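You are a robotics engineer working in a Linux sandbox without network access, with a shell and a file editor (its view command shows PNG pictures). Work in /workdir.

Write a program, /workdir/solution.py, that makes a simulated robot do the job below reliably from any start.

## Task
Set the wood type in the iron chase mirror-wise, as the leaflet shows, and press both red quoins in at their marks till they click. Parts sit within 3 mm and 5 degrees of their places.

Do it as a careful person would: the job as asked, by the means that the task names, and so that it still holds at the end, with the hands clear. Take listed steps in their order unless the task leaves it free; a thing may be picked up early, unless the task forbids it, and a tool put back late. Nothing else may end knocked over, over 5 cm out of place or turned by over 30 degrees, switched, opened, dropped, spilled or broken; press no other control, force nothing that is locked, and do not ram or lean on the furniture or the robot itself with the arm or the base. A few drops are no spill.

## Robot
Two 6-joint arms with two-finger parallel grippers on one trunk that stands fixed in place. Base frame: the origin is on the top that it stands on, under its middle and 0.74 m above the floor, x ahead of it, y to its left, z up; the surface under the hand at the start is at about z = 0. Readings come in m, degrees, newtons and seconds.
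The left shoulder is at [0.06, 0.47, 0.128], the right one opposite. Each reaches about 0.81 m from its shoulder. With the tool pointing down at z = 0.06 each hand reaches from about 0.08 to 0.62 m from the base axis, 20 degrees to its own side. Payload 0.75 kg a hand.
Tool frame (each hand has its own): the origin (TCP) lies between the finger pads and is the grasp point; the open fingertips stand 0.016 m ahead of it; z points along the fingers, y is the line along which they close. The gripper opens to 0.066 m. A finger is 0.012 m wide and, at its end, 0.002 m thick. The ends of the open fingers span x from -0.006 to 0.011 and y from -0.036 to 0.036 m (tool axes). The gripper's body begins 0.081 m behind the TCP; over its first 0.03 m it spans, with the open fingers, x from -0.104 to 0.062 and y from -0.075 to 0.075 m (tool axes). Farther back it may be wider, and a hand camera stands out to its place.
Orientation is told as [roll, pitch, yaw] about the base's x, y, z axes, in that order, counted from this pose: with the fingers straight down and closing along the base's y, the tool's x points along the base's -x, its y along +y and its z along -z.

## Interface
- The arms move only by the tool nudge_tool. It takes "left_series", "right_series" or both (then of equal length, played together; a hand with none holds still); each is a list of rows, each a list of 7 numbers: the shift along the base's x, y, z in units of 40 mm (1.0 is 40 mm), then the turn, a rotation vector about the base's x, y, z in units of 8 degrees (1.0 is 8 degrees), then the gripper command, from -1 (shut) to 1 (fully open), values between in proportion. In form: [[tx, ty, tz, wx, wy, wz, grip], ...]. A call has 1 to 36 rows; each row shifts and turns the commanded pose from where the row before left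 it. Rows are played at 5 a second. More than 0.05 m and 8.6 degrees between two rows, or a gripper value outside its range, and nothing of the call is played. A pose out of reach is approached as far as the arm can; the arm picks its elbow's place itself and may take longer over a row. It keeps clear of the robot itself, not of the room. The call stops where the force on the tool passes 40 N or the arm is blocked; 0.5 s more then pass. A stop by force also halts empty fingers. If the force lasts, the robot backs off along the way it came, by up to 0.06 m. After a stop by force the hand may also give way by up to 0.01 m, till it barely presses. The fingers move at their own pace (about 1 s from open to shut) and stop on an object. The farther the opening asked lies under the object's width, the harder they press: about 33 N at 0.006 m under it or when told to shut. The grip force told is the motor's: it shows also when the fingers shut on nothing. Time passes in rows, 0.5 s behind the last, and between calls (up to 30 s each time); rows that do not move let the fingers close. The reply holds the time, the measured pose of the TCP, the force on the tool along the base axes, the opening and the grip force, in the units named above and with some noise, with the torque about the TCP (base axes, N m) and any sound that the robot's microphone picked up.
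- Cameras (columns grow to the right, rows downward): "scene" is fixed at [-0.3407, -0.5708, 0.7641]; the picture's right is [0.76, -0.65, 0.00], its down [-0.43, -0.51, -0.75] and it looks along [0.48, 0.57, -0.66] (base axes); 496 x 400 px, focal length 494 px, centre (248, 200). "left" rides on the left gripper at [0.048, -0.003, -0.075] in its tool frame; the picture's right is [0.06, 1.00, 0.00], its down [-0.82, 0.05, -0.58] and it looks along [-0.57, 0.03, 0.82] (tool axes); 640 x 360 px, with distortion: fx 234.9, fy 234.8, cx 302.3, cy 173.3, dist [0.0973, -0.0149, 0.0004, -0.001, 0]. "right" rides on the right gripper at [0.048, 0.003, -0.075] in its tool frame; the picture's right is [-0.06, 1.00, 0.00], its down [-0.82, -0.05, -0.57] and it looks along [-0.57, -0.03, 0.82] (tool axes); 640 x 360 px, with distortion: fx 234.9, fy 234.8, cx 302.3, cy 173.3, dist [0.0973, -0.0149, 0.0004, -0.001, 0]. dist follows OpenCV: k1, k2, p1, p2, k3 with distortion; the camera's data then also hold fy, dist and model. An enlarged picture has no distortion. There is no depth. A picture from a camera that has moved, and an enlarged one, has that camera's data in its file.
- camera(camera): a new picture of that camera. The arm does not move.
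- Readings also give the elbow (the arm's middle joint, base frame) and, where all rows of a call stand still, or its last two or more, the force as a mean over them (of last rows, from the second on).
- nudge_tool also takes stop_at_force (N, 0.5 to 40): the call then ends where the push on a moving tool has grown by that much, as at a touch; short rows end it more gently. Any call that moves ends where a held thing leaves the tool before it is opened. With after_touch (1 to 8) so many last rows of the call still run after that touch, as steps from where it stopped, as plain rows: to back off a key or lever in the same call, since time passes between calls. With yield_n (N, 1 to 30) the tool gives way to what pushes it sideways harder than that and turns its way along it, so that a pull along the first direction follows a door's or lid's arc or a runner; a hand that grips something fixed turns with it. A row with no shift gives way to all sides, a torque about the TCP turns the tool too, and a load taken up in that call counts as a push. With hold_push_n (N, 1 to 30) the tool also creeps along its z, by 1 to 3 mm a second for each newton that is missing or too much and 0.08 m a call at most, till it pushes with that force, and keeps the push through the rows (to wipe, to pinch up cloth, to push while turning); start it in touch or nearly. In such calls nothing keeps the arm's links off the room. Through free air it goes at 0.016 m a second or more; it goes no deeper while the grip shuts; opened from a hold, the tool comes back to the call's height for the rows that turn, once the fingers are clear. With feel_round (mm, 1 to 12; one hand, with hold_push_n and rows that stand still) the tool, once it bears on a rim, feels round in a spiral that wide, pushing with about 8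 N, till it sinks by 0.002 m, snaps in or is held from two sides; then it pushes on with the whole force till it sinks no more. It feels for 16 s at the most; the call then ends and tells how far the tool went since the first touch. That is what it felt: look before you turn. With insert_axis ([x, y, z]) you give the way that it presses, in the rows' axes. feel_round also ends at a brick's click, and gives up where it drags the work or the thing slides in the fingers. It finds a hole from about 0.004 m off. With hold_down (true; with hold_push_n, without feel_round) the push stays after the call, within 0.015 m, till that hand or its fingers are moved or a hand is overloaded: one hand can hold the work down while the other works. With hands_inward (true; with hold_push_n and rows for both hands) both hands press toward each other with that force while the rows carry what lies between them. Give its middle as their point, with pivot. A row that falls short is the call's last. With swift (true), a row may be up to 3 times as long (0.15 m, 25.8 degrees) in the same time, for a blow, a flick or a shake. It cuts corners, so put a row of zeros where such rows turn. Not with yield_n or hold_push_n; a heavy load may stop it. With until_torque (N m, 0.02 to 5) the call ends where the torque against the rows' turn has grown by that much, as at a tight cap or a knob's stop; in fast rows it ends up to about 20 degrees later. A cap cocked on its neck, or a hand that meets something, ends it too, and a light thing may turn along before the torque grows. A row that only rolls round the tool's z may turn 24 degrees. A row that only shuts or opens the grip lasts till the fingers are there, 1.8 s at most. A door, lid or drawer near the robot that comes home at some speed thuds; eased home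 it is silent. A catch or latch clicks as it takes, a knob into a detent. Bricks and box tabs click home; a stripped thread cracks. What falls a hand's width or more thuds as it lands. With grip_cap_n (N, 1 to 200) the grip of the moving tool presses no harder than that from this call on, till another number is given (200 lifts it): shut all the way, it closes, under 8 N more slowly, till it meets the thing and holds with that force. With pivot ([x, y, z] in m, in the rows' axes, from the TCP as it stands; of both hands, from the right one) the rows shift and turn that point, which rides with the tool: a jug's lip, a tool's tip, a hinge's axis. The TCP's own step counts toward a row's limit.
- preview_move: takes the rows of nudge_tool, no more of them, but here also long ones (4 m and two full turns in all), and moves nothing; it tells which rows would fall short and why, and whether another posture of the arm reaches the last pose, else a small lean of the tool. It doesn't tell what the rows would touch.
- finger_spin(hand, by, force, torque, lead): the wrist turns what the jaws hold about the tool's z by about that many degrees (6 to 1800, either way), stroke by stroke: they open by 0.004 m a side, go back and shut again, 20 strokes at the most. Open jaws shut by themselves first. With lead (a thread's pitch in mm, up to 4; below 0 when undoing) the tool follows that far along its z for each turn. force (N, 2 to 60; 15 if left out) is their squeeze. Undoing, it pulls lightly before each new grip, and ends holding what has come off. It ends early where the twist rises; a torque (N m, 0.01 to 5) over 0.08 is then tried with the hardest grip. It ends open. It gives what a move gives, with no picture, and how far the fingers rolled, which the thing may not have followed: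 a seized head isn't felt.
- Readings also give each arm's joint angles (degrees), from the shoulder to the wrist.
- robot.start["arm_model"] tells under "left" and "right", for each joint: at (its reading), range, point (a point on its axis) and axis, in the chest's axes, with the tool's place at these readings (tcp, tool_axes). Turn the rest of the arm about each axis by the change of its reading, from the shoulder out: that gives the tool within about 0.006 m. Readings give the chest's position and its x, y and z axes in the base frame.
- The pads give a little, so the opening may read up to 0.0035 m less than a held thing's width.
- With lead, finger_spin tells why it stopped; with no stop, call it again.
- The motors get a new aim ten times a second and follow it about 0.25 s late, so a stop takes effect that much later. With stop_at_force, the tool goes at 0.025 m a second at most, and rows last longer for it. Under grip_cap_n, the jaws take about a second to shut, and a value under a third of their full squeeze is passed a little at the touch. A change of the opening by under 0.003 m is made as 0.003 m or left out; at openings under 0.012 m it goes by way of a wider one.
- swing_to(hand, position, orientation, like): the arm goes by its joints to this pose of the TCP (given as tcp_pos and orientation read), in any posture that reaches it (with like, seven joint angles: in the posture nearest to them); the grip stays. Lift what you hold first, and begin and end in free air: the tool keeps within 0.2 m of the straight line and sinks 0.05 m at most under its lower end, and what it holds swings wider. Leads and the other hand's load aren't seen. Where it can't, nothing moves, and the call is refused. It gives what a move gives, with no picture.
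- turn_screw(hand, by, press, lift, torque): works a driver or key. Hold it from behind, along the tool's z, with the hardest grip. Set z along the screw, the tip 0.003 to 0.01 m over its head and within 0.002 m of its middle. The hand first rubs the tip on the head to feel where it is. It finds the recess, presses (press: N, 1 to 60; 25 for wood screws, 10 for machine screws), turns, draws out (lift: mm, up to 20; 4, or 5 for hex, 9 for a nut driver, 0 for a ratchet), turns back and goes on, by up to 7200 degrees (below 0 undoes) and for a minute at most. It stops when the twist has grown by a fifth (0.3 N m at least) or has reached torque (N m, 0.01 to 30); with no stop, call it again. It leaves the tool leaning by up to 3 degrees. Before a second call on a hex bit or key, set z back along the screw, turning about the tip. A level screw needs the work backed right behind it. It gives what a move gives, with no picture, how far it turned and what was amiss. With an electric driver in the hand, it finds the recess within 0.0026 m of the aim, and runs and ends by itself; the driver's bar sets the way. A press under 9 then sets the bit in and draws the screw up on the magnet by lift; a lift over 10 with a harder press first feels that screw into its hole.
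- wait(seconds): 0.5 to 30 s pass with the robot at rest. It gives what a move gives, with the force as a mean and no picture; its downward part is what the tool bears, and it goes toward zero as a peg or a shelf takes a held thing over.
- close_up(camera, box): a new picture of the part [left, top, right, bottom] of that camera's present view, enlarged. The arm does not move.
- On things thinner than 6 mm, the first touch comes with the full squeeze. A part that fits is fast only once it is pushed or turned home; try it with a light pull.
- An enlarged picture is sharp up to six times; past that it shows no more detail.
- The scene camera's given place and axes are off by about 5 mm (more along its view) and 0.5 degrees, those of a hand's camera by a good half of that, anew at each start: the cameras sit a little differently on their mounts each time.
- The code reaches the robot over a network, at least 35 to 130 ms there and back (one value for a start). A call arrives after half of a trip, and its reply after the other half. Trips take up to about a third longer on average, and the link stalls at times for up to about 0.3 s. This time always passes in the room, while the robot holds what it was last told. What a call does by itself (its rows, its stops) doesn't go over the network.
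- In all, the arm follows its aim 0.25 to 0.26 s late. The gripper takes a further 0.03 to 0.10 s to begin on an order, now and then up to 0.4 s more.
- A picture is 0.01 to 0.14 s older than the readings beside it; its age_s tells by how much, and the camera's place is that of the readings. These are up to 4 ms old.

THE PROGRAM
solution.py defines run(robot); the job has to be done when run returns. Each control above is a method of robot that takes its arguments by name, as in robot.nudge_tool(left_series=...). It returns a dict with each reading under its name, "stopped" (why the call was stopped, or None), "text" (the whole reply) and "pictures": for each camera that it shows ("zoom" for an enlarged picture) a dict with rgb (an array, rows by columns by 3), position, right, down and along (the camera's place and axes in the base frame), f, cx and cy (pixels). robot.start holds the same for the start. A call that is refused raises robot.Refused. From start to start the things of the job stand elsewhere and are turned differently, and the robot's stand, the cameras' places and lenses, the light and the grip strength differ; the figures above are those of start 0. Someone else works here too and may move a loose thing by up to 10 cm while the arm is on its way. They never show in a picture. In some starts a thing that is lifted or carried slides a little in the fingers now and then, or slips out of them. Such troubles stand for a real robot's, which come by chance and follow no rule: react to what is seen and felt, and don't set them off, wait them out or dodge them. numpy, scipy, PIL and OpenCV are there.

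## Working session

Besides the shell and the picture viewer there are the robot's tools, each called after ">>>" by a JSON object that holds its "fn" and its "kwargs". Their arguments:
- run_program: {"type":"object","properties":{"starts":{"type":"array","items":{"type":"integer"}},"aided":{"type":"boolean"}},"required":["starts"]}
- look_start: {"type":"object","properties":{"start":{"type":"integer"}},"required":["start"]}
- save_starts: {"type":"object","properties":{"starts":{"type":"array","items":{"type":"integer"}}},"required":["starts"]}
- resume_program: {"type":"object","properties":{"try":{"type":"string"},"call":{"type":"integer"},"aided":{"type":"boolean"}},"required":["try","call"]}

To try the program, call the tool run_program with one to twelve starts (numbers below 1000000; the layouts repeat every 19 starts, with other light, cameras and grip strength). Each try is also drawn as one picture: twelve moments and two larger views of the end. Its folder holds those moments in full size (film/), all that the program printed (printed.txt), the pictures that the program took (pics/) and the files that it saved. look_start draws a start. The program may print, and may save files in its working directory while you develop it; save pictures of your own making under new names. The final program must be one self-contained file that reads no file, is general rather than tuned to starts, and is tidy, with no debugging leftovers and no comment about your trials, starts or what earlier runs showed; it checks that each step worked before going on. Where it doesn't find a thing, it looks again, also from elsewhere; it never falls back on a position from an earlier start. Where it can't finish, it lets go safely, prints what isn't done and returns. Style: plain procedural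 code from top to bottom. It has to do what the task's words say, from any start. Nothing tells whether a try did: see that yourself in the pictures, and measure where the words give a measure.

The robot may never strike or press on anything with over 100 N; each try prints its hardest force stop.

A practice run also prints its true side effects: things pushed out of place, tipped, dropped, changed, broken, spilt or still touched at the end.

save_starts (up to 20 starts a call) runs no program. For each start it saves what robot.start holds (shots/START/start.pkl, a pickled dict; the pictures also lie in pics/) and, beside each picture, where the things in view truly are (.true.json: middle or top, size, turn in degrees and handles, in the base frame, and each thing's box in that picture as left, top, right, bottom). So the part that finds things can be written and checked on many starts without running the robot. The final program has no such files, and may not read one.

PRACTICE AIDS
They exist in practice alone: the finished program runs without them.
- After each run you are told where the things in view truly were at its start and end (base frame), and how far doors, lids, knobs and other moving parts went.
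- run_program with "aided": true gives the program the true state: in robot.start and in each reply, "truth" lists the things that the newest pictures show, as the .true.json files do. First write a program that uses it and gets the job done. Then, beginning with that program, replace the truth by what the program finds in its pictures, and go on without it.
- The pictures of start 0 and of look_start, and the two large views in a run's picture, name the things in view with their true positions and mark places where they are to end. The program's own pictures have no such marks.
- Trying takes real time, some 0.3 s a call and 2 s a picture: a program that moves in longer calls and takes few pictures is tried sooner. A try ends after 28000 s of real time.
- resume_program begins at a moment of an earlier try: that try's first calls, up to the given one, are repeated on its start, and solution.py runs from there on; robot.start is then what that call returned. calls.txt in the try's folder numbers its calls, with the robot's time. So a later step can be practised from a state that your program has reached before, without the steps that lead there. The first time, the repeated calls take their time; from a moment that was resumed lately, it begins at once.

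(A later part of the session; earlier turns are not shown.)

>>> {"fn": "run_program", "kwargs": {"starts": [1043,38,3001,3002,3003,3004,3005,3006,3007,3008,3009,3010]}}

```text
start 1043: the program ran to its end; ended at 1190 s after 645 calls; force stops 0; side effects: none; picture: runs/031_start1043/film.png
truly, at the start (base frame, m): letter p block middle [0.362, -0.17, 0.012], turned 151.0 degrees; letter o block middle [0.29, 0.303, 0.012], turned -13.0 degrees; letter t block middle [0.069, 0.125, 0.012], turned 49.0 degrees; letter s block middle [0.414, 0.401, 0.012], turned 37.0 degrees; wide spacer middle [0.311, 0.219, 0.008], turned 139.0 degrees; ampersand block middle [0.429, -0.205, 0.012], turned 170.0 degrees; thin reglet middle [0.172, 0.23, 0.008], turned 7.0 degrees; letter p block middle [0.193, 0.448, 0.012], turned -27.0 degrees; letter r block middle [0.274, -0.209, 0.012], turned 33.0 degrees; letter i block middle [0.122, 0.017, 0.012], turned -172.0 degrees; letter n block middle [0.292, -0.135, 0.012], turned -123.0 degrees; letter t block middle [0.186, 0.348, 0.012], turned -167.0 degrees; letter s block middle [0.08, -0.05, 0.012], turned -120.0 degrees; narrow spacer middle [0.043, 0.243, 0.008], turned -97.0 degrees; thick reglet middle [0.435, -0.033, 0.008], turned -93.0 degrees; wedge quoin middle [0.388, 0.072, 0.011], turned -105.0 degrees
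truly, at the end (base frame, m): letter p block middle [0.275, -0.022, 0.024], turned -90.0 degrees; letter o block middle [0.275, 0.008, 0.024], turned -90.0 degrees; letter t block middle [0.275, 0.036, 0.024], turned -90.0 degrees; letter s block middle [0.224, 0.107, 0.024], turned -90.0 degrees; wide spacer middle [0.275, 0.088, 0.02], turned 90.0 degrees; ampersand block middle [0.275, 0.118, 0.024], turned -90.0 degrees; thin reglet middle [0.25, 0.05, 0.02], turned -90.0 degrees; letter p block middle [0.224, -0.022, 0.024], turned -90.0 degrees; letter r block middle [0.224, 0.007, 0.024], turned -90.0 degrees; letter i block middle [0.224, 0.029, 0.024], turned 90.0 degrees; letter n block middle [0.224, 0.052, 0.024], turned -90.0 degrees; letter t block middle [0.224, 0.081, 0.024], turned -90.0 degrees; letter s block middle [0.275, 0.061, 0.024], turned -90.0 degrees; narrow spacer middle [0.224, 0.128, 0.02], turned -90.0 degrees; thick reglet middle [0.197, 0.05, 0.02], turned -90.0 degrees; wedge quoin middle [0.182, 0.095, 0.023], turned 90.0 degrees
[645] The forme is set, and both quoins have clicked home.

start 38: the program ran to its end; ended at 1387 s after 724 calls; force stops 0; side effects: none; picture: runs/031_start38/film.png
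truly, at the start (base frame, m): letter p block middle [0.109, -0.023, 0.012], turned 157.0 degrees; letter o block middle [0.318, 0.181, 0.012], turned 28.0 degrees; letter t block middle [0.366, -0.162, 0.012], turned 69.0 degrees; letter s block middle [0.446, 0.377, 0.012], turned -167.0 degrees; wide spacer middle [0.424, 0.047, 0.008], turned -162.0 degrees; ampersand block middle [0.289, -0.214, 0.012], turned 163.0 degrees; thin reglet middle [0.266, 0.317, 0.008], turned 141.0 degrees; letter p block middle [0.014, 0.31, 0.012], turned 65.0 degrees; letter r block middle [0.504, -0.312, 0.012], turned 177.0 degrees; letter i block middle [0.159, 0.295, 0.012], turned -111.0 degrees; letter n block middle [0.158, -0.152, 0.012], turned -13.0 degrees; letter t block middle [0.097, 0.174, 0.012], turned 144.0 degrees; letter s block middle [0.326, -0.283, 0.012], turned 133.0 degrees; narrow spacer middle [0.147, 0.074, 0.008], turned 179.0 degrees; thick reglet middle [0.056, -0.241, 0.008], turned -98.0 degrees; wedge quoin middle [0.386, 0.152, 0.008], turned -175.0 degrees
truly, at the end (base frame, m): letter p block middle [0.325, -0.072, 0.024], turned -90.0 degrees; letter o block middle [0.325, -0.042, 0.024], turned 90.0 degrees; letter t block middle [0.325, -0.014, 0.024], turned -90.0 degrees; letter s block middle [0.274, 0.057, 0.024], turned -90.0 degrees; wide spacer middle [0.325, 0.037, 0.02], turned -90.0 degrees; ampersand block middle [0.325, 0.068, 0.024], turned -90.0 degrees; thin reglet middle [0.3, 0.0, 0.02], turned 90.0 degrees; letter p block middle [0.274, -0.072, 0.024], turned -90.0 degrees; letter r block middle [0.274, -0.044, 0.024], turned -90.0 degrees; letter i block middle [0.274, -0.022, 0.024], turned 90.0 degrees;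 letter n block middle [0.274, 0.002, 0.024], turned -90.0 degrees; letter t block middle [0.274, 0.031, 0.024], turned -90.0 degrees; letter s block middle [0.325, 0.011, 0.024], turned -90.0 degrees; narrow spacer middle [0.274, 0.078, 0.02], turned -90.0 degrees; thick reglet middle [0.247, 0.0, 0.02], turned -90.0 degrees; wedge quoin middle [0.232, -0.045, 0.023], turned 90.0 degrees
[522] Trouble: the right arm was stopped: stopped in row 8 (right hand): the held thing left the tool; the commanded pose is now the measured one
[724] The forme is set, and both quoins have clicked home.

start 3001: the program ran to its end; ended at 1421 s after 744 calls; force stops 0; side effects: none; picture: runs/031_start3001/film.png
truly, at the start (base frame, m): letter p block middle [0.46, -0.183, 0.012], turned 90.0 degrees; letter o block middle [0.209, 0.149, 0.012], turned 21.0 degrees; letter t block middle [0.18, -0.2, 0.012], turned -58.0 degrees; letter s block middle [0.344, 0.21, 0.012], turned 120.0 degrees; wide spacer middle [0.335, 0.352, 0.008], turned 84.0 degrees; ampersand block middle [0.249, -0.208, 0.012], turned -13.0 degrees; thin reglet middle [0.103, 0.03, 0.008], turned 70.0 degrees; letter p block middle [0.061, 0.338, 0.012], turned -102.0 degrees; letter r block middle [0.21, -0.311, 0.012], turned -113.0 degrees; letter i block middle [0.407, 0.013, 0.012], turned 24.0 degrees; letter n block middle [0.422, -0.333, 0.012], turned -103.0 degrees; letter t block middle [0.266, 0.298, 0.012], turned 133.0 degrees; letter s block middle [0.08, -0.093, 0.012], turned -104.0 degrees; narrow spacer middle [0.221, 0.207, 0.008], turned 62.0 degrees; thick reglet middle [0.379, -0.207, 0.008], turned 79.0 degrees; wedge quoin middle [0.435, 0.138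, 0.008], turned -106.0 degrees
truly, at the end (base frame, m): letter p block middle [0.325, -0.072, 0.024], turned -90.0 degrees; letter o block middle [0.325, -0.042, 0.024], turned 90.0 degrees; letter t block middle [0.325, -0.014, 0.024], turned -90.0 degrees; letter s block middle [0.325, 0.011, 0.024], turned -90.0 degrees; wide spacer middle [0.325, 0.037, 0.02], turned 90.0 degrees; ampersand block middle [0.325, 0.068, 0.024], turned -90.0 degrees; thin reglet middle [0.3, 0.0, 0.02], turned 90.0 degrees; letter p block middle [0.274, -0.072, 0.024], turned -90.0 degrees; letter r block middle [0.274, -0.043, 0.024], turned -90.0 degrees; letter i block middle [0.274, -0.021, 0.024], turned -90.0 degrees; letter n block middle [0.274, 0.002, 0.024], turned -90.0 degrees; letter t block middle [0.274, 0.031, 0.024], turned -90.0 degrees; letter s block middle [0.274, 0.057, 0.024], turned -90.0 degrees; narrow spacer middle [0.274, 0.078, 0.02], turned 90.0 degrees; thick reglet middle [0.247, 0.0, 0.02], turned 90.0 degrees; wedge quoin middle [0.232, -0.045, 0.023], turned 90.0 degrees
[744] The forme is set, and both quoins have clicked home.

start 3002: the program ran to its end; ended at 1334 s after 676 calls; force stops 0; side effects: none; picture: runs/031_start3002/film.png
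truly, at the start (base frame, m): letter p block middle [0.109, -0.023, 0.012], turned 157.0 degrees; letter o block middle [0.318, 0.181, 0.012], turned 28.0 degrees; letter t block middle [0.366, -0.162, 0.012], turned 69.0 degrees; letter s block middle [0.446, 0.377, 0.012], turned -167.0 degrees; wide spacer middle [0.424, 0.047, 0.008], turned -162.0 degrees; ampersand block middle [0.289, -0.214, 0.012], turned 163.0 degrees; thin reglet middle [0.266, 0.317, 0.008], turned 141.0 degrees; letter r block middle [0.504, -0.312, 0.012], turned 177.0 degrees; letter i block middle [0.159, 0.295, 0.012], turned -111.0 degrees; letter n block middle [0.158, -0.152, 0.012], turned -13.0 degrees; letter t block middle [0.097, 0.174, 0.012], turned 144.0 degrees; letter s block middle [0.326, -0.283, 0.012], turned 133.0 degrees; narrow spacer middle [0.147, 0.074, 0.008], turned 179.0 degrees; thick reglet middle [0.056, -0.241, 0.008], turned -98.0 degrees; wedge quoin middle [0.385, 0.152, 0.008], turned -175.0 degrees; wedge quoin middle [0.454, -0.104, 0.008], turned 59.0 degrees
truly, at the end (base frame, m): letter p block middle [0.325, -0.072, 0.024], turned -90.0 degrees; letter o block middle [0.325, -0.042, 0.024], turned 90.0 degrees; letter t block middle [0.325, -0.014, 0.024], turned -90.0 degrees; letter s block middle [0.274, 0.057, 0.024], turned -90.0 degrees; wide spacer middle [0.325, 0.037, 0.02], turned -90.0 degrees; ampersand block middle [0.325, 0.068, 0.024], turned -90.0 degrees; thin reglet middle [0.3, 0.0, 0.02], turned 90.0 degrees; letter p block middle [0.274, -0.072, 0.024], turned -90.0 degrees; letter r block middle [0.274, -0.043, 0.024], turned -90.0 degrees; letter i block middle [0.274, -0.021, 0.024], turned -90.0 degrees;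 letter n block middle [0.274, 0.002, 0.024], turned -90.0 degrees; letter t block middle [0.274, 0.031, 0.024], turned -90.0 degrees; letter s block middle [0.325, 0.011, 0.024], turned -90.0 degrees; narrow spacer middle [0.274, 0.078, 0.02], turned 90.0 degrees; thick reglet middle [0.247, 0.0, 0.02], turned -90.0 degrees; wedge quoin middle [0.232, 0.045, 0.023], turned 90.0 degrees
[676] The forme is set, and both quoins have clicked home.

start 3003: the program ran to its end; ended at 1281 s after 676 calls; force stops 0; side effects: none; picture: runs/031_start3003/film.png
truly, at the start (base frame, m): letter p block middle [0.139, -0.233, 0.012], turned -25.0 degrees; letter o block middle [0.191, 0.216, 0.012], turned 89.0 degrees; letter t block middle [0.452, -0.183, 0.012], turned 75.0 degrees; letter s block middle [0.035, 0.294, 0.012], turned -61.0 degrees; wide spacer middle [0.335, 0.281, 0.008], turned 119.0 degrees; ampersand block middle [0.174, -0.119, 0.012], turned 169.0 degrees; thin reglet middle [0.403, 0.249, 0.008], turned 90.0 degrees; letter p block middle [0.305, 0.199, 0.012], turned -90.0 degrees; letter r block middle [0.148, 0.0, 0.012], turned 123.0 degrees; letter i block middle [0.273, 0.293, 0.012], turned -33.0 degrees; letter n block middle [0.454, -0.032, 0.012], turned 158.0 degrees; letter t block middle [0.048, 0.106, 0.012], turned 30.0 degrees; letter s block middle [0.21, -0.272, 0.012], turned 113.0 degrees; narrow spacer middle [0.082, 0.216, 0.008], turned -137.0 degrees; thick reglet middle [0.416, -0.308, 0.008], turned 169.0 degrees; wedge quoin middle [0.43, 0.098, 0.008], turned -100.0 degrees
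truly, at the end (base frame, m): letter p block middle [0.325, -0.072, 0.024], turned -90.0 degrees; letter o block middle [0.325, -0.042, 0.024], turned 90.0 degrees; letter t block middle [0.325, -0.014, 0.024], turned -90.0 degrees; letter s block middle [0.274, 0.057, 0.024], turned -90.0 degrees; wide spacer middle [0.325, 0.037, 0.02], turned 90.0 degrees; ampersand block middle [0.325, 0.068, 0.024], turned -90.0 degrees; thin reglet middle [0.3, 0.0, 0.02], turned -90.0 degrees; letter p block middle [0.274, -0.072, 0.024], turned -90.0 degrees; letter r block middle [0.274, -0.043, 0.024], turned -90.0 degrees; letter i block middle [0.274, -0.021, 0.024], turned -90.0 degrees; letter n block middle [0.274, 0.002, 0.024], turned -90.0 degrees; letter t block middle [0.274, 0.031, 0.024], turned -90.0 degrees; letter s block middle [0.325, 0.011, 0.024], turned -90.0 degrees; narrow spacer middle [0.274, 0.078, 0.02], turned 90.0 degrees; thick reglet middle [0.247, 0.0, 0.02], turned -90.0 degrees; wedge quoin middle [0.232, 0.045, 0.023], turned 90.0 degrees
[676] The forme is set, and both quoins have clicked home.

start 3004: the program ran to its end; ended at 1150 s after 600 calls; force stops 0; side effects: none; picture: runs/031_start3004/film.png
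truly, at the start (base frame, m): letter p block middle [0.448, -0.219, 0.012], turned 69.0 degrees; letter o block middle [0.323, 0.286, 0.012], turned 79.0 degrees; letter t block middle [0.093, -0.188, 0.012], turned -149.0 degrees; letter s block middle [0.176, 0.159, 0.012], turned -116.0 degrees; wide spacer middle [0.449, 0.076, 0.008], turned 168.0 degrees; ampersand block middle [0.479, -0.012, 0.012], turned -33.0 degrees; thin reglet middle [0.365, 0.193, 0.008], turned 39.0 degrees; letter p block middle [0.135, 0.297, 0.012], turned -143.0 degrees; letter r block middle [0.16, -0.331, 0.012], turned 9.0 degrees; letter i block middle [0.239, 0.252, 0.012], turned 145.0 degrees; letter n block middle [0.123, -0.01, 0.012], turned -165.0 degrees; letter t block middle [0.478, 0.175, 0.012], turned -30.0 degrees; letter s block middle [0.317, -0.298, 0.012], turned 150.0 degrees; narrow spacer middle [0.128, 0.097, 0.008], turned 71.0 degrees; thick reglet middle [0.378, -0.316, 0.008], turned -98.0 degrees; wedge quoin middle [0.413, -0.042, 0.008], turned 129.0 degrees
truly, at the end (base frame, m): letter p block middle [0.325, -0.072, 0.024], turned -90.0 degrees; letter o block middle [0.325, -0.042, 0.024], turned 90.0 degrees; letter t block middle [0.267, 0.031, 0.024], turned -90.0 degrees; letter s block middle [0.325, 0.012, 0.024], turned -90.0 degrees; wide spacer middle [0.325, 0.038, 0.02], turned -90.0 degrees; ampersand block middle [0.325, 0.068, 0.024], turned -90.0 degrees; thin reglet middle [0.3, 0.0, 0.02], turned -90.0 degrees; letter p block middle [0.135, 0.297, 0.012], turned -143.0 degrees; letter r block middle [0.267, -0.043, 0.024], turned -90.0 degrees; letter i block middle [0.266, -0.021, 0.024], turned 90.0 degrees; letter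 n block middle [0.266, 0.002, 0.024], turned -90.0 degrees; letter t block middle [0.325, -0.014, 0.024], turned -90.0 degrees; letter s block middle [0.268, 0.057, 0.024], turned -90.0 degrees; narrow spacer middle [0.265, 0.078, 0.02], turned 90.0 degrees; thick reglet middle [0.378, -0.316, 0.008], turned -98.0 degrees; wedge quoin middle [0.413, -0.042, 0.008], turned 129.0 degrees
[593] Trouble: the letter P is nowhere to be seen
[593] Trouble: the letter P is nowhere to be seen
[593] Trouble: the letter P is nowhere to be seen
[593] Trouble: the letter P is nowhere to be seen
[593] Trouble: the letter P is nowhere to be seen
[593] Trouble: the letter P is nowhere to be seen
[593] Trouble: the letter P is nowhere to be seen
[593] Trouble: the letter P is nowhere to be seen
[593] Trouble: the letter P is nowhere to be seen
[593] Trouble: the letter P is nowhere to be seen
[593] Trouble: the letter P is nowhere to be seen
[593] Trouble: the letter P is nowhere to be seen
[600] Not done: the narrow spacer is not in its place; the letter S is not in its place; the letter T is not in its place; the letter N is not in its place; the letter I is not in its place; the letter R is not in its place; the letter P is not in its place; the thick reglet is not in its place; the quoin is not in its place; the quoin is not in its place; 0 of the 2 quoins clicked home. The last trouble: the letter P is nowhere to be seen.

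start 3005: the program ran to its end; ended at 1430 s after 757 calls; force stops 0; side effects: none; picture: runs/031_start3005/film.png
truly, at the start (base frame, m): letter p block middle [0.402, 0.0, 0.012], turned -167.0 degrees; letter o block middle [0.256, -0.187, 0.012], turned 82.0 degrees; letter t block middle [0.029, -0.251, 0.012], turned 1.0 degrees; letter s block middle [0.258, 0.451, 0.012], turned -44.0 degrees; wide spacer middle [0.34, 0.256, 0.008], turned 25.0 degrees; ampersand block middle [0.467, -0.056, 0.012], turned 140.0 degrees; thin reglet middle [0.169, 0.196, 0.008], turned -144.0 degrees; letter r block middle [0.526, -0.254, 0.012], turned -118.0 degrees; letter i block middle [0.132, -0.018, 0.012], turned 99.0 degrees; letter n block middle [0.046, -0.161, 0.012], turned -178.0 degrees; letter t block middle [0.345, 0.19, 0.012], turned 0.0 degrees; letter s block middle [0.299, -0.292, 0.012], turned 43.0 degrees; narrow spacer middle [0.397, 0.294, 0.008], turned -141.0 degrees; thick reglet middle [0.383, -0.261, 0.008], turned 84.0 degrees; wedge quoin middle [0.438, 0.173, 0.008], turned 149.0 degrees; wedge quoin middle [0.394, -0.132, 0.008], turned 105.0 degrees
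truly, at the end (base frame, m): letter p block middle [0.325, -0.072, 0.024], turned -90.0 degrees; letter o block middle [0.325, -0.042, 0.024], turned 90.0 degrees; letter t block middle [0.274, 0.031, 0.024], turned -90.0 degrees; letter s block middle [0.274, 0.057, 0.024], turned -90.0 degrees; wide spacer middle [0.325, 0.037, 0.02], turned 90.0 degrees; ampersand block middle [0.325, 0.068, 0.024], turned -90.0 degrees; thin reglet middle [0.3, 0.0, 0.02], turned -90.0 degrees; letter p block middle [0.274, -0.072, 0.024], turned -90.0 degrees; letter r block middle [0.274, -0.043, 0.024], turned -90.0 degrees; letter i block middle [0.274, -0.022, 0.024], turned 90.0 degrees; letter n block middle [0.274, 0.002, 0.024], turned -90.0 degrees; letter t block middle [0.325, -0.014, 0.024], turned -90.0 degrees; letter s block middle [0.325, 0.011, 0.024], turned -90.0 degrees; narrow spacer middle [0.274, 0.078, 0.02], turned 90.0 degrees; thick reglet middle [0.247, 0.0, 0.02], turned 90.0 degrees; wedge quoin middle [0.232, 0.045, 0.023], turned 90.0 degrees
[141] Trouble: the wide spacer is not where it was
[398] Trouble: the letter N lies otherwise than thought
[757] The forme is set, and both quoins have clicked home.

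start 3006: the program ran to its end; ended at 1332 s after 704 calls; force stops 0; side effects: none; picture: runs/031_start3006/film.png
truly, at the start (base frame, m): letter p block middle [0.118, -0.015, 0.012], turned -54.0 degrees; letter o block middle [0.428, 0.399, 0.012], turned 123.0 degrees; letter t block middle [0.465, -0.147, 0.012], turned 57.0 degrees; letter s block middle [0.065, 0.125, 0.012], turned 108.0 degrees; wide spacer middle [0.46, 0.136, 0.008], turned -43.0 degrees; ampersand block middle [0.238, -0.27, 0.012], turned -114.0 degrees; thin reglet middle [0.281, 0.341, 0.008], turned 180.0 degrees; letter p block middle [0.26, 0.246, 0.012], turned 31.0 degrees; letter r block middle [0.464, -0.282, 0.012], turned -45.0 degrees; letter i block middle [0.392, 0.229, 0.012], turned 163.0 degrees; letter n block middle [0.27, -0.183, 0.012], turned -63.0 degrees; letter t block middle [0.316, 0.392, 0.012], turned -26.0 degrees; letter s block middle [0.161, -0.091, 0.012], turned 13.0 degrees; narrow spacer middle [0.136, 0.08, 0.008], turned -140.0 degrees; thick reglet middle [0.36, -0.262, 0.008], turned -83.0 degrees; wedge quoin middle [0.411, 0.053, 0.008], turned -64.0 degrees
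truly, at the end (base frame, m): letter p block middle [0.325, -0.072, 0.024], turned -90.0 degrees; letter o block middle [0.325, -0.043, 0.024], turned -90.0 degrees; letter t block middle [0.325, -0.014, 0.024], turned -90.0 degrees; letter s block middle [0.274, 0.057, 0.024], turned -90.0 degrees; wide spacer middle [0.325, 0.037, 0.02], turned -90.0 degrees; ampersand block middle [0.325, 0.068, 0.024], turned -90.0 degrees; thin reglet middle [0.3, 0.0, 0.02], turned 90.0 degrees; letter p block middle [0.274, -0.072, 0.024], turned -90.0 degrees; letter r block middle [0.274, -0.043, 0.024], turned -90.0 degrees; letter i block middle [0.274, -0.021, 0.024], turned 90.0 degrees; letter n block middle [0.274, 0.002, 0.024], turned -90.0 degrees; letter t block middle [0.274, 0.031, 0.024], turned -90.0 degrees; letter s block middle [0.325, 0.011, 0.024], turned -90.0 degrees; narrow spacer middle [0.274, 0.078, 0.02], turned 90.0 degrees; thick reglet middle [0.247, 0.0, 0.02], turned 90.0 degrees; wedge quoin middle [0.232, 0.045, 0.023], turned 90.0 degrees
[139] Trouble: the wide spacer is not where it was
[704] The forme is set, and both quoins have clicked home.

start 3007: the program ran to its end; ended at 1287 s after 674 calls; force stops 0; side effects: none; picture: runs/031_start3007/film.png
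truly, at the start (base frame, m): letter p block middle [0.223, -0.188, 0.012], turned 102.0 degrees; letter o block middle [0.253, 0.351, 0.012], turned 111.0 degrees; letter t block middle [0.369, -0.101, 0.012], turned -67.0 degrees; letter s block middle [0.061, 0.271, 0.012], turned 98.0 degrees; wide spacer middle [0.232, 0.272, 0.008], turned 72.0 degrees; ampersand block middle [0.418, 0.11, 0.012], turned -18.0 degrees; thin reglet middle [0.38, 0.316, 0.008], turned -93.0 degrees; letter p block middle [0.244, 0.536, 0.012], turned 77.0 degrees; letter r block middle [0.124, -0.024, 0.012], turned -13.0 degrees; letter i block middle [0.456, 0.244, 0.012], turned -125.0 degrees; letter n block middle [0.449, -0.059, 0.012], turned 56.0 degrees; letter t block middle [0.148, 0.115, 0.012], turned -70.0 degrees; letter s block middle [0.133, -0.175, 0.012], turned -33.0 degrees; narrow spacer middle [0.334, 0.381, 0.008], turned 20.0 degrees; thick reglet middle [0.458, -0.222, 0.008], turned 44.0 degrees; wedge quoin middle [0.455, 0.175, 0.008], turned -154.0 degrees
truly, at the end (base frame, m): letter p block middle [0.325, -0.022, 0.024], turned -90.0 degrees; letter o block middle [0.325, 0.008, 0.024], turned -90.0 degrees; letter t block middle [0.325, 0.036, 0.024], turned -90.0 degrees; letter s block middle [0.274, 0.107, 0.024], turned -90.0 degrees; wide spacer middle [0.325, 0.087, 0.02], turned 90.0 degrees; ampersand block middle [0.325, 0.118, 0.024], turned -90.0 degrees; thin reglet middle [0.3, 0.05, 0.02], turned -90.0 degrees; letter p block middle [0.274, -0.022, 0.024], turned -90.0 degrees; letter r block middle [0.274, 0.007, 0.024], turned -90.0 degrees; letter i block middle [0.274, 0.029, 0.024], turned 90.0 degrees; letter n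 block middle [0.274, 0.052, 0.024], turned -90.0 degrees; letter t block middle [0.274, 0.081, 0.024], turned -90.0 degrees; letter s block middle [0.325, 0.061, 0.024], turned -90.0 degrees; narrow spacer middle [0.274, 0.128, 0.02], turned 90.0 degrees; thick reglet middle [0.247, 0.05, 0.02], turned 90.0 degrees; wedge quoin middle [0.232, 0.005, 0.023], turned 90.0 degrees
[364] Trouble: the letter N lies otherwise than thought
[674] The forme is set, and both quoins have clicked home.

start 3008: the program ran to its end; ended at 1251 s after 653 calls; force stops 0; side effects: none; picture: runs/031_start3008/film.png
truly, at the start (base frame, m): letter p block middle [0.458, -0.266, 0.012], turned -179.0 degrees; letter o block middle [0.176, 0.303, 0.012], turned -3.0 degrees; letter t block middle [0.252, -0.237, 0.012], turned -179.0 degrees; letter s block middle [0.447, 0.303, 0.012], turned 95.0 degrees; wide spacer middle [0.413, 0.37, 0.008], turned -107.0 degrees; ampersand block middle [0.069, -0.199, 0.012], turned -66.0 degrees; thin reglet middle [0.428, 0.182, 0.008], turned 63.0 degrees; letter p block middle [0.109, -0.092, 0.012], turned 138.0 degrees; letter r block middle [0.451, -0.346, 0.012], turned -142.0 degrees; letter i block middle [0.365, 0.298, 0.012], turned 78.0 degrees; letter n block middle [0.165, -0.266, 0.012], turned 104.0 degrees; letter t block middle [0.096, 0.257, 0.012], turned 26.0 degrees; letter s block middle [0.163, -0.175, 0.012], turned 61.0 degrees; narrow spacer middle [0.319, 0.369, 0.008], turned -131.0 degrees; thick reglet middle [0.338, -0.294, 0.008], turned -76.0 degrees; wedge quoin middle [0.433, -0.048, 0.008], turned -132.0 degrees
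truly, at the end (base frame, m): letter p block middle [0.325, -0.122, 0.024], turned -90.0 degrees; letter o block middle [0.325, -0.092, 0.024], turned 90.0 degrees; letter t block middle [0.325, -0.064, 0.024], turned -90.0 degrees; letter s block middle [0.274, 0.007, 0.024], turned -90.0 degrees; wide spacer middle [0.325, -0.013, 0.02], turned -90.0 degrees; ampersand block middle [0.325, 0.018, 0.024], turned -90.0 degrees; thin reglet middle [0.3, -0.05, 0.02], turned 90.0 degrees; letter p block middle [0.274, -0.122, 0.024], turned -90.0 degrees; letter r block middle [0.274, -0.093, 0.024], turned -90.0 degrees; letter i block middle [0.274, -0.072, 0.024], turned 90.0 degrees; letter n block middle [0.274, -0.048, 0.024], turned -90.0 degrees; letter t block middle [0.274, -0.019, 0.024], turned -90.0 degrees; letter s block middle [0.325, -0.039, 0.024], turned -90.0 degrees; narrow spacer middle [0.274, 0.028, 0.02], turned -90.0 degrees; thick reglet middle [0.247, -0.05, 0.02], turned -90.0 degrees; wedge quoin middle [0.232, -0.005, 0.023], turned -90.0 degrees
[653] The forme is set, and both quoins have clicked home.

start 3009: the program ran to its end; ended at 1543 s after 832 calls; force stops 0; side effects: none; picture: runs/031_start3009/film.png
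truly, at the start (base frame, m): letter p block middle [0.06, -0.328, 0.012], turned -147.0 degrees; letter o block middle [0.33, 0.422, 0.012], turned 82.0 degrees; letter t block middle [0.085, -0.223, 0.012], turned 150.0 degrees; letter s block middle [0.336, 0.201, 0.012], turned -8.0 degrees; wide spacer middle [0.464, -0.028, 0.008], turned -72.0 degrees; ampersand block middle [0.122, -0.143, 0.012], turned 111.0 degrees; thin reglet middle [0.396, 0.339, 0.008], turned -92.0 degrees; letter p block middle [0.148, 0.372, 0.012], turned 16.0 degrees; letter r block middle [0.48, -0.199, 0.012], turned 143.0 degrees; letter i block middle [0.158, 0.014, 0.012], turned 3.0 degrees; letter n block middle [0.362, -0.237, 0.012], turned -4.0 degrees; letter t block middle [0.445, 0.237, 0.012], turned 148.0 degrees; letter s block middle [0.258, -0.256, 0.012], turned 171.0 degrees; narrow spacer middle [0.241, 0.247, 0.008], turned -70.0 degrees; thick reglet middle [0.36, -0.318, 0.008], turned -3.0 degrees; wedge quoin middle [0.494, 0.097, 0.008], turned 75.0 degrees
truly, at the end (base frame, m): letter p block middle [0.325, -0.072, 0.024], turned -90.0 degrees; letter o block middle [0.325, -0.042, 0.024], turned -90.0 degrees; letter t block middle [0.274, 0.031, 0.024], turned -90.0 degrees; letter s block middle [0.325, 0.012, 0.024], turned -90.0 degrees; wide spacer middle [0.325, 0.038, 0.02], turned -90.0 degrees; ampersand block middle [0.325, 0.068, 0.024], turned -90.0 degrees; thin reglet middle [0.3, 0.0, 0.02], turned -90.0 degrees; letter p block middle [0.274, -0.072, 0.024], turned -90.0 degrees; letter r block middle [0.274, -0.043, 0.024], turned -90.0 degrees; letter i block middle [0.274, -0.021, 0.024], turned -90.0 degrees; letter n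 block middle [0.274, 0.002, 0.024], turned -90.0 degrees; letter t block middle [0.325, -0.014, 0.024], turned -90.0 degrees; letter s block middle [0.274, 0.057, 0.024], turned -90.0 degrees; narrow spacer middle [0.274, 0.078, 0.02], turned -90.0 degrees; thick reglet middle [0.247, 0.0, 0.02], turned 90.0 degrees; wedge quoin middle [0.232, -0.045, 0.023], turned 90.0 degrees
[543] Trouble: a place is out of the reach of the left arm
[832] The forme is set, and both quoins have clicked home.

start 3010: the program ran to its end; ended at 1219 s after 651 calls; force stops 0; side effects: none; picture: runs/031_start3010/film.png
truly, at the start (base frame, m): letter p block middle [0.268, -0.215, 0.012], turned 152.0 degrees; letter o block middle [0.328, 0.3, 0.012], turned 130.0 degrees; letter t block middle [0.384, -0.184, 0.012], turned -60.0 degrees; letter s block middle [0.158, 0.315, 0.012], turned -119.0 degrees; wide spacer middle [0.032, 0.276, 0.008], turned -137.0 degrees; ampersand block middle [0.111, -0.129, 0.012], turned 51.0 degrees; thin reglet middle [0.185, 0.215, 0.008], turned -17.0 degrees; letter p block middle [0.458, 0.117, 0.012], turned -16.0 degrees; letter r block middle [0.106, -0.223, 0.012], turned -137.0 degrees; letter i block middle [0.317, 0.202, 0.012], turned -82.0 degrees; letter n block middle [0.46, -0.22, 0.012], turned -104.0 degrees; letter t block middle [0.22, 0.382, 0.012], turned -86.0 degrees; letter s block middle [0.388, -0.276, 0.012], turned 159.0 degrees; narrow spacer middle [0.392, 0.19, 0.008], turned -87.0 degrees; thick reglet middle [0.473, -0.013, 0.008], turned 95.0 degrees; wedge quoin middle [0.393, 0.116, 0.008], turned -86.0 degrees
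truly, at the end (base frame, m): letter p block middle [0.325, -0.072, 0.024], turned -90.0 degrees; letter o block middle [0.325, -0.042, 0.024], turned -90.0 degrees; letter t block middle [0.325, -0.014, 0.024], turned -90.0 degrees; letter s block middle [0.274, 0.057, 0.024], turned -90.0 degrees; wide spacer middle [0.325, 0.038, 0.02], turned 90.0 degrees; ampersand block middle [0.325, 0.068, 0.024], turned -90.0 degrees; thin reglet middle [0.3, 0.0, 0.02], turned 90.0 degrees; letter p block middle [0.274, -0.072, 0.024], turned -90.0 degrees; letter r block middle [0.274, -0.043, 0.024], turned -90.0 degrees; letter i block middle [0.274, -0.022, 0.024], turned -90.0 degrees; letter n block middle [0.274, 0.002, 0.024], turned -90.0 degrees; letter t block middle [0.274, 0.031, 0.024], turned -90.0 degrees; letter s block middle [0.325, 0.012, 0.024], turned -90.0 degrees; narrow spacer middle [0.274, 0.078, 0.02], turned -90.0 degrees; thick reglet middle [0.247, 0.0, 0.02], turned -90.0 degrees; wedge quoin middle [0.232, 0.045, 0.023], turned 90.0 degrees
[651] The forme is set, and both quoins have clicked home.
```

```bash
cd /workdir; ls runs/031_start3004 | head -30; head -c 3000 runs/031_start3004/dbg.txt; echo; cat dev/r9.py; cat dev/hooks.py
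```

```text
bearings.pkl
calls.txt
cases.pkl
dbg.txt
film
film.png
fit
jobs
log.pkl
pics
printed.txt
solution.py
[112] chase 289.0 0.5 12.0 0.0 0.0 0.1 [array([ 0. ,  0.1,  0. ,  0.5, -0.7, -2. ]), array([ 0.6,  0.3, -0.2, -1.5, -0.9, -0.8])] 17
[112] [('R', 164, -331), ('E', 235, -385), ('R', 139, 297), ('T', 97, -186), ('quoin', 460, -146), ('K', 312, -385), ('quoin', 410, -48), ('P', 450, -219), ('T', 481, 176), ('thick reglet', 383, -316), ('I', 242, 254), ('N', 126, -8), ('S', 321, -298), ('&', 483, -11), ('O', 325, 287), ('S', 179, 160), ('thin reglet', 368, 193), ('wide spacer', 453, 77)]
[112] letter & 483.3 -10.5 0.3 0.5 -0.6 -33.4 left cost 4.2 grip 0.0 0.0 11.8 -31.3 0.0 177.3  t 669
[115]     identify letter & share 0.80 n 423 strain 1.1 | 482.1 -10.1 -0.5 0.1 0.4 -33.5
[117]     second letter & share 0.88 n 416 strain 0.3 | 481.7 -10.4 -0.5 0.2 0.4 -33.4
[121]     grip letter & share 0.91 n 314 strain 0.1 | moved 0.4 -0.0 0.3 -0.1 0.1 0.0 | grip 0.8 -0.0 12.3 -31.3 0.1 177.2 w 41.0
[123]     grip letter & share 0.89 n 315 strain 0.1 | moved 0.1 0.0 0.1 0.2 0.3 0.0 | grip 0.9 -0.0 12.2 -30.8 -0.2 177.3 w 41.0
[124]     chase  share 0.72 n 366 strain 0.7 | -0.5 0.9 -0.4 -0.1 -0.4 0.1
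[129]     low 4.1 0.8 2.7 0.3 -0.2 0.1
[130]     left 0.1 0.1 1.6 0.1 -0.1 -0.2
[131]     down 0.2 -0.4 0.3 0.2 -0.2 -0.2
[136]     chase  share 0.73 n 516 strain 0.6 | -0.2 1.0 -0.3 -0.1 -0.4 0.1
[137]     place letter & share 0.86 n 363 strain 1.3 | 32.9 68.5 0.2 -0.3 0.3 -90.2
[137] wide spacer 452.8 76.9 0.3 -0.3 0.9 166.8 left cost 0.3 grip 0.0 0.0 7.5 0.0 0.0 180.0  t 721
[140]     identify wide spacer share 0.88 n 210 strain 1.2 | 453.1 77.3 -2.2 0.0 0.8 167.7
[142]     second wide spacer share 0.82 n 210 strain 0.4 | 452.7 77.3 -2.0 -0.2 0.8 167.6
[147]     grip wide spacer share 0.79 n 165 strain 0.1 | moved -0.4 -0.0 -0.1 0.1 0.0 0.1 | grip -0.6 -0.0 6.6 -0.0 -0.1 179.9 w 41.2
[149]     grip wide spacer share 0.89 n 164 strain 1.6 | moved 0.1 0.0 0.1 -0.1 1.9 -0.0 | grip -0.6 0.0 6.5 2.9 -0.0 179.9 w 41.2
[150]     chase  share 0.63 n 374 strain 0.7 | -0.5 0.4 -0.4 0.1 -0.4 0.1
[153]     low 3.3 -0.2 2.0 -0.0 0.3 0.0
[154]     left 0.6 -0.1 1.8 0.1 -0.1 -0.2
[155]     down 0.6 -0.7 -1.2 -0.1 -0.1 -0.2
[160]     chase  share 0.65 n 498 strain 0.3 | -0.4 0.4 -0.5 0.1 -0.3 0.0
[161]     place wide spacer share 0.89 n 90 strain 0.5 | 32.9 38.0 0.1 -0.0 0.1 -90.1
[161] letter S 178.7 159.5 0.4 1.0 -0.6 -115.8 left cost 0.0 grip 0.0 0.0 11.0 0.0 0.0 180.0  t 752
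[164]     identify letter S share 0.88 n 391 strain 0.5 | 178.8 160.2 0.4 0.1 -0.2 -115.9
[166]     second letter S share 0.90 n 367 strain 0.2 | 178.5 160.0 0.6 0.2 -0.2 -116.0
[170]     grip letter S share 0.87 n 283 strain 0.1 | moved 0.2 0.0 -0.1 0.0 -0.1 0.1 | grip 0.5 0.0 11.6 -0.2 -0.0 179.9 w 41.0
[172]     grip letter S share 0.89 n 282 strain 0.2 | moved 0.1 -0.0 0.1 -0.1 0.1 0.2 | grip 0.6 -0.0 11.5 -0.1 0.2 179.7 w 41.0
[173]     chase  share 0.75 n 313 strain 0.5 | -0.7 0.8 -0.2 0.1 -0.3 -0.0
[177]     low 4.1 -0.4 3.5 0.0 -0.1 0.0
[178]     left 0.1 0.1 3.3 0.2 -0.1 0.0
[179]     down 0.0 -0
import sys;sys.path.insert(0,'/workdir/dev')
import hooks,numpy as np,types,cv2,pickle,re
import sol as S
for run in sys.argv[1:]:
    R=hooks.Replay(run);J=[]
    def stop(job): J.append(job);raise hooks.End('ok')
    S.set_forme=stop
    try: S.run(R)
    except hooks.End as e: print(run,R.n,e,end=' ')
    if J:
        job=J[0];print(len(job.sightings),job.chase[:2,3].round(1),len(job.parts),' '.join(sorted(p.kind.name.replace('letter ','').replace(' spacer','').replace(' reglet','') for p in job.parts)),flush=True)
import pickle, numpy as np, cv2, time
np.set_printoptions(precision=2,suppress=True,linewidth=200)
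def pack(r):
    d=dict(r)
    d['pictures']={c:{a:(cv2.imencode('.png',b)[1] if a=='rgb' else b) for a,b in p.items()} for c,p in r.get('pictures',{}).items()}
    return d
def unpack(r):
    d=dict(r)
    d['pictures']={c:{a:(cv2.imdecode(b,1) if a=='rgb' else b) for a,b in p.items()} for c,p in r.get('pictures',{}).items()}
    return d
LIMIT=[1400,9000]
class Recorder:
    def __init__(s,robot):
        s.robot=robot;s.start=robot.start;s.Refused=robot.Refused;s.f=open('log.pkl','wb');s.n=0;s.last=robot.start;s.t0=time.time()
        pickle.dump(('start',{},pack(robot.start)),s.f)
    def __getattr__(s,name):
        if name.startswith('__'): raise AttributeError(name)
        def call(**k):
            if s.n>LIMIT[0] or time.time()-s.t0>LIMIT[1]: raise End('limit')
            r=getattr(s.robot,name)(**k);s.n+=1;s.last=r;pickle.dump((name,k,pack(r)),s.f);s.f.flush();return r
        return call
def read(run): return read_path(f'/workdir/runs/{run}/log.pkl')
def read_path(p):
    out=[]
    with open(p,'rb') as f:
        while True:
            try: out.append(pickle.load(f))
            except Exception: return out
class End(BaseException): pass
class Replay:
    class Refused(Exception): pass
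    def __init__(s,run,strict=False):
        s.L=read(run);s.n=0;s.start=s.last=unpack(s.L[0][2]);s.strict=strict
    def __getattr__(s,name):
        if name.startswith('__'): raise AttributeError(name)
        def call(**k):
            s.n+=1
            if s.n>=len(s.L): raise End('log over')
            if s.L[s.n][0]!=name: raise End(f'diverged at {s.n}: {name} / {s.L[s.n][0]}')
            s.last=unpack(s.L[s.n][2]);return s.last
        return call
def montage(ims,path='/workdir/view/a.png',n=3,size=(640,360),labels=None):
    ims=[cv2.resize(i,size,interpolation=cv2.INTER_AREA) if size else i.copy() for i in ims]
    for k,i in enumerate(ims): cv2.putText(i,str(labels[k] if labels else k),(4,16),0,0.5,(0,255,0),1,cv2.LINE_AA)
    while len(ims)%n: ims.append(ims[0]*0)
    cv2.imwrite(path,np.vstack([np.hstack(ims[i:i+n]) for i in range(0,len(ims),n)])[:,:,::-1])
def draw(S,view,found,im=None,k=1,mask=True):
    if im is None:
        im=((view.rgb/255.)**0.7*255).astype(np.uint8)
        if mask:
            cs,_=cv2.findContours(view.covered.astype(np.uint8),cv2.RETR_LIST,cv2.CHAIN_APPROX_NONE);cv2.drawContours(im,cs,-1,(0,120,255),1)
        im=cv2.resize(im,None,fx=k,fy=k,interpolation=cv2.INTER_CUBIC)
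    if found is None or not len(found.marks): return im
    uv=S.project(view,S.apply(S.inv(view.camera)@found.pose,found.marks[:,0]))
    for i,p in enumerate(uv):
        c=(0,255,255) if not hasattr(found,'hit') else (0,255,0) if found.hit[i]>0.4 else (255,0,0)
        cv2.circle(im,tuple(np.round(((p+.5)*k-.5)*8).astype(int).tolist()),7,c,-1,cv2.LINE_AA,3)
    return im
```

```bash
cd /workdir; cat dev/dbg.py; grep -n -i "identify\|letter P" runs/031_start3004/dbg.txt | cut -c1-220 | head -50
```

```text
"""Development logging: wraps run() and gives note/trace/tell."""
import hooks,numpy as np,cv2,types,pickle,time,os,traceback,builtins
def save(G,job,path):
    class P(pickle.Pickler):
        def persistent_id(s,o):
            if isinstance(o,(hooks.Recorder,hooks.Replay)): return 'robot'
            if isinstance(o,Exception): return 'view'
            if isinstance(o,types.SimpleNamespace):
                if hasattr(o,'turns'): return o.name
                if hasattr(o,'tones') or hasattr(o,'hit'): return 'view'
    job.n=job.arms[0].robot.n
    with open(path,'wb') as f: P(f).dump((job,[(a.lens.focal,a.lens.centre,a.lens.dist) for a in job.arms]))
def restore(G,path,robot):
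    kinds={k.name:k for k in G['KINDS']}
    class U(pickle.Unpickler):
        def persistent_load(s,i): return robot if i=='robot' else None if i=='view' else kinds[i]
    job,lenses=U(open(path,'rb')).load();job.views=[]
    for a,(f,c,d) in zip(job.arms,lenses): a.lens=types.SimpleNamespace(focal=f,centre=c,dist=d,rgb=np.zeros((360,640,3),np.uint8))
    return job
def attach(G,replay=None,resume=None):
    S=types.SimpleNamespace(**G);DEG=G['DEG'];st=types.SimpleNamespace(robot=None,t0=time.time(),f=None,job=None,im=None,key=None)
    def log(*a):
        print('[%d]'%st.robot.n,*a,file=st.f or None,flush=True)
    def six(T): return ' '.join('%.1f'%v for v in G['untwist'](T)/(1,1,1,DEG,DEG,DEG))
    def note(what,part,found,view,extra=None):
        s='%s %s share %.2f n %d strain %.1f'%(what,found.kind.name if hasattr(found,'kind') else '',found.share,len(found.marks),found.strain)
        if hasattr(found,'lead'): s+=' lead %.0f'%found.lead
        if what=='grip': s+=' | moved '+six(G['inv'](view.hand)@found.pose@view.arm.load.grip)+' | grip '+six(G['inv'](found.pose)@view.hand)+' w %.1f'%view.arm.width
        elif what=='chase': s+=' | '+six(G['inv'](st.job.chase)@found.pose)
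        elif extra is not None: s+=' | '+six(extra)
        else: s+=' | '+six(found.pose)
        log('   ',s)
        if st.f:
            os.makedirs('fit',exist_ok=True)
            key=(st.robot.n,id(view));st.im=hooks.draw(S,view,found,im=st.im if st.key==key else None,k=1280/view.rgb.shape[1]*0.625,mask=False);st.key=key
            cv2.imwrite('fit/%04d_%s.jpg'%(st.robot.n,what),st.im[:,:,::-1])
            job=st.job
            others=G['in_the_way'](job,part) if what in('identify','second','place') else G['solids_of'](job.parts) if what=='chase' else []
            pickle.dump(dict(what=what,n=st.robot.n,kind=found.kind.name if hasattr(found,'kind') else '',pose=found.pose,share=found.share,camera=view.camera,hand=view.hand,mount=view.arm.mount,width=view.arm.width,others=others,arm=view.arm.name),st.cases);st.cases.flush()
    def trace(what,T,arm=None):
        r=st.robot.last;log('   ',what,six(T),*([r.get(arm.name+'_wrist_force'),[l for l in r['text'].split('\n') if 'click' in l or 'sound' in l or 'hear' in l]] if arm else []))
    def tell(part,step):
        log(part.kind.name,six(part.pose),step.arm.name,'cost %.1f'%step.cost,'grip',six(step.grip),'' if step.rest is None else 'via '+six(step.rest.pose),'t %.0f'%(time.time()-st.t0))
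    def pr(*a):
        builtins.print('[%d]'%st.robot.n,*a)
        if st.f: log('!!',*a)
    G.update(job_chase=lambda arm: st.job.chase,note=note,trace=trace,tell=tell,print=pr)
    def tinit(s,*a): Exception.__init__(s,*a);pr('Trouble:',*a)
    G['Trouble'].__init__=tinit
    gb=G['get_bearings']
    def get_bearings(job,aside):
        st.job=job;gb(job,aside)
        if st.f: pickle.dump(dict(chase=job.chase,leaflet=job.leaflet,arms={a.name:(a.mount,a.offset) for a in job.arms},parts=[(p.kind.name,p.pose) for p in job.parts],n=st.robot.n),open('bearings.pkl','wb'))
        log('chase',six(job.chase),[np.round(a.offset/DEG,1) for a in job.arms],len(job.sightings))
        log([(p.kind.name.replace('letter ',''),*np.round(p.pose[:2,3]).astype(int).tolist()) for p in job.parts])
    G['get_bearings']=get_bearings
    ns=G['next_step']
    def next_step(job):
        st.job=job
        if st.f:
            os.makedirs('jobs',exist_ok=True);save(G,job,'jobs/%04d.pkl'%st.robot.n)
        return ns(job)
    G['next_step']=next_step
    run0=G['run']
    def run(robot):
        if replay: st.robot=robot
        else: st.robot=hooks.Recorder(robot);st.f=open('dbg.txt','w');st.cases=open('cases.pkl','wb')
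        try:
            if resume:
                job=st.job=restore(G,resume(robot),st.robot);st.robot.n=job.n
                (G.get('after_resume') or G['set_forme'])(job)
            else: run0(st.robot)
            for stage in st.job.stages:
                log('END',' | '.join('%s %s'%(s.kind.name.replace('letter ',''),'-' if s.part is None else ' '.join('%.1f'%v for v in (G['untwist'](G['inv'](s.home)@G['place_of'](st.job,s.part))/(1,1,1,DEG,DEG,DEG))[[1,0,2,5]])) for s in stage.slots))
        except hooks.End as e: pr('cut off',e)
        except Exception:
            traceback.print_exc();log(traceback.format_exc())
    G['run']=run
    return st
4:[115]     identify letter & share 0.80 n 423 strain 1.1 | 482.1 -10.1 -0.5 0.1 0.4 -33.5
15:[140]     identify wide spacer share 0.88 n 210 strain 1.2 | 453.1 77.3 -2.2 0.0 0.8 167.7
26:[164]     identify letter S share 0.88 n 391 strain 0.5 | 178.8 160.2 0.4 0.1 -0.2 -115.9
37:[188]     identify letter T share 0.78 n 330 strain 0.8 | 480.9 176.2 -0.5 0.2 -0.1 -29.7
48:[212]     identify letter O share 0.88 n 374 strain 0.7 | 325.6 287.5 -0.6 0.7 -0.3 -100.4
58:[233] letter P 450.4 -218.8 0.3 -0.8 -0.6 68.9 right cost 0.0 grip 0.0 0.0 11.0 0.0 0.0 0.0  t 853
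59:[237]     identify letter P share 0.88 n 371 strain 0.9 | 451.6 -216.9 -0.2 0.0 0.1 69.0
60:[239]     second letter P share 0.83 n 366 strain 0.5 | 451.5 -216.6 -0.4 0.2 -0.0 69.1
61:[243]     grip letter P share 0.91 n 273 strain 1.0 | moved -1.3 0.1 -0.3 0.1 -0.4 -0.1 | grip 1.1 -0.1 10.9 -0.1 0.4 0.1 w 41.0
62:[245]     grip letter P share 0.87 n 273 strain 0.1 | moved 0.1 0.0 0.1 0.1 -0.1 -0.0 | grip 1.1 -0.1 10.8 -0.3 0.5 0.1 w 41.0
68:[257]     place letter P share 0.80 n 314 strain 1.1 | 35.1 -72.1 0.2 0.0 -0.0 -89.8
70:[261]     identify thin reglet share 0.82 n 360 strain 2.3 | 368.2 193.6 -2.1 0.2 -0.5 38.7
90:[296]     place letter P share 0.72 n 264 strain 2.6 | 40.3 -72.2 0.5 0.3 -0.4 -89.8
93:[376]     identify narrow spacer share 0.97 n 190 strain 0.3 | 130.9 97.5 -0.6 -0.0 -0.3 -109.4
104:[399]     identify letter S share 0.84 n 381 strain 0.7 | 319.3 -296.8 0.3 -0.3 -0.0 149.8
115:[422]     identify letter T share 0.88 n 340 strain 0.7 | 96.4 -188.9 0.9 0.3 -0.2 -148.5
126:[446]     identify letter N share 0.87 n 438 strain 0.3 | 125.3 -10.2 0.7 0.1 0.1 -164.8
137:[469]     identify letter I share 0.81 n 296 strain 1.7 | 241.4 253.2 0.1 0.3 0.0 -35.1
148:[495]     identify letter R share 0.84 n 401 strain 0.5 | 164.8 -329.1 0.4 0.2 -0.2 8.7
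158:[593] !! Trouble: the letter P is nowhere to be seen
159:[593] !! Trouble: the letter P is nowhere to be seen
160:[593] !! Trouble: the letter P is nowhere to be seen
161:[593] !! Trouble: the letter P is nowhere to be seen
162:[593] !! Trouble: the letter P is nowhere to be seen
163:[593] !! Trouble: the letter P is nowhere to be seen
164:[593] !! Trouble: the letter P is nowhere to be seen
165:[593] !! Trouble: the letter P is nowhere to be seen
166:[593] !! Trouble: the letter P is nowhere to be seen
167:[593] !! Trouble: the letter P is nowhere to be seen
168:[593] !! Trouble: the letter P is nowhere to be seen
169:[593] !! Trouble: the letter P is nowhere to be seen
176:[595]     place letter P share 0.73 n 280 strain 4.0 | 40.3 -72.1 0.6 0.4 -0.5 -89.9
184:[600] !! Not done: the narrow spacer is not in its place; the letter S is not in its place; the letter T is not in its place; the letter N is not in its place; the letter I is not in its place; the letter R is not in
```

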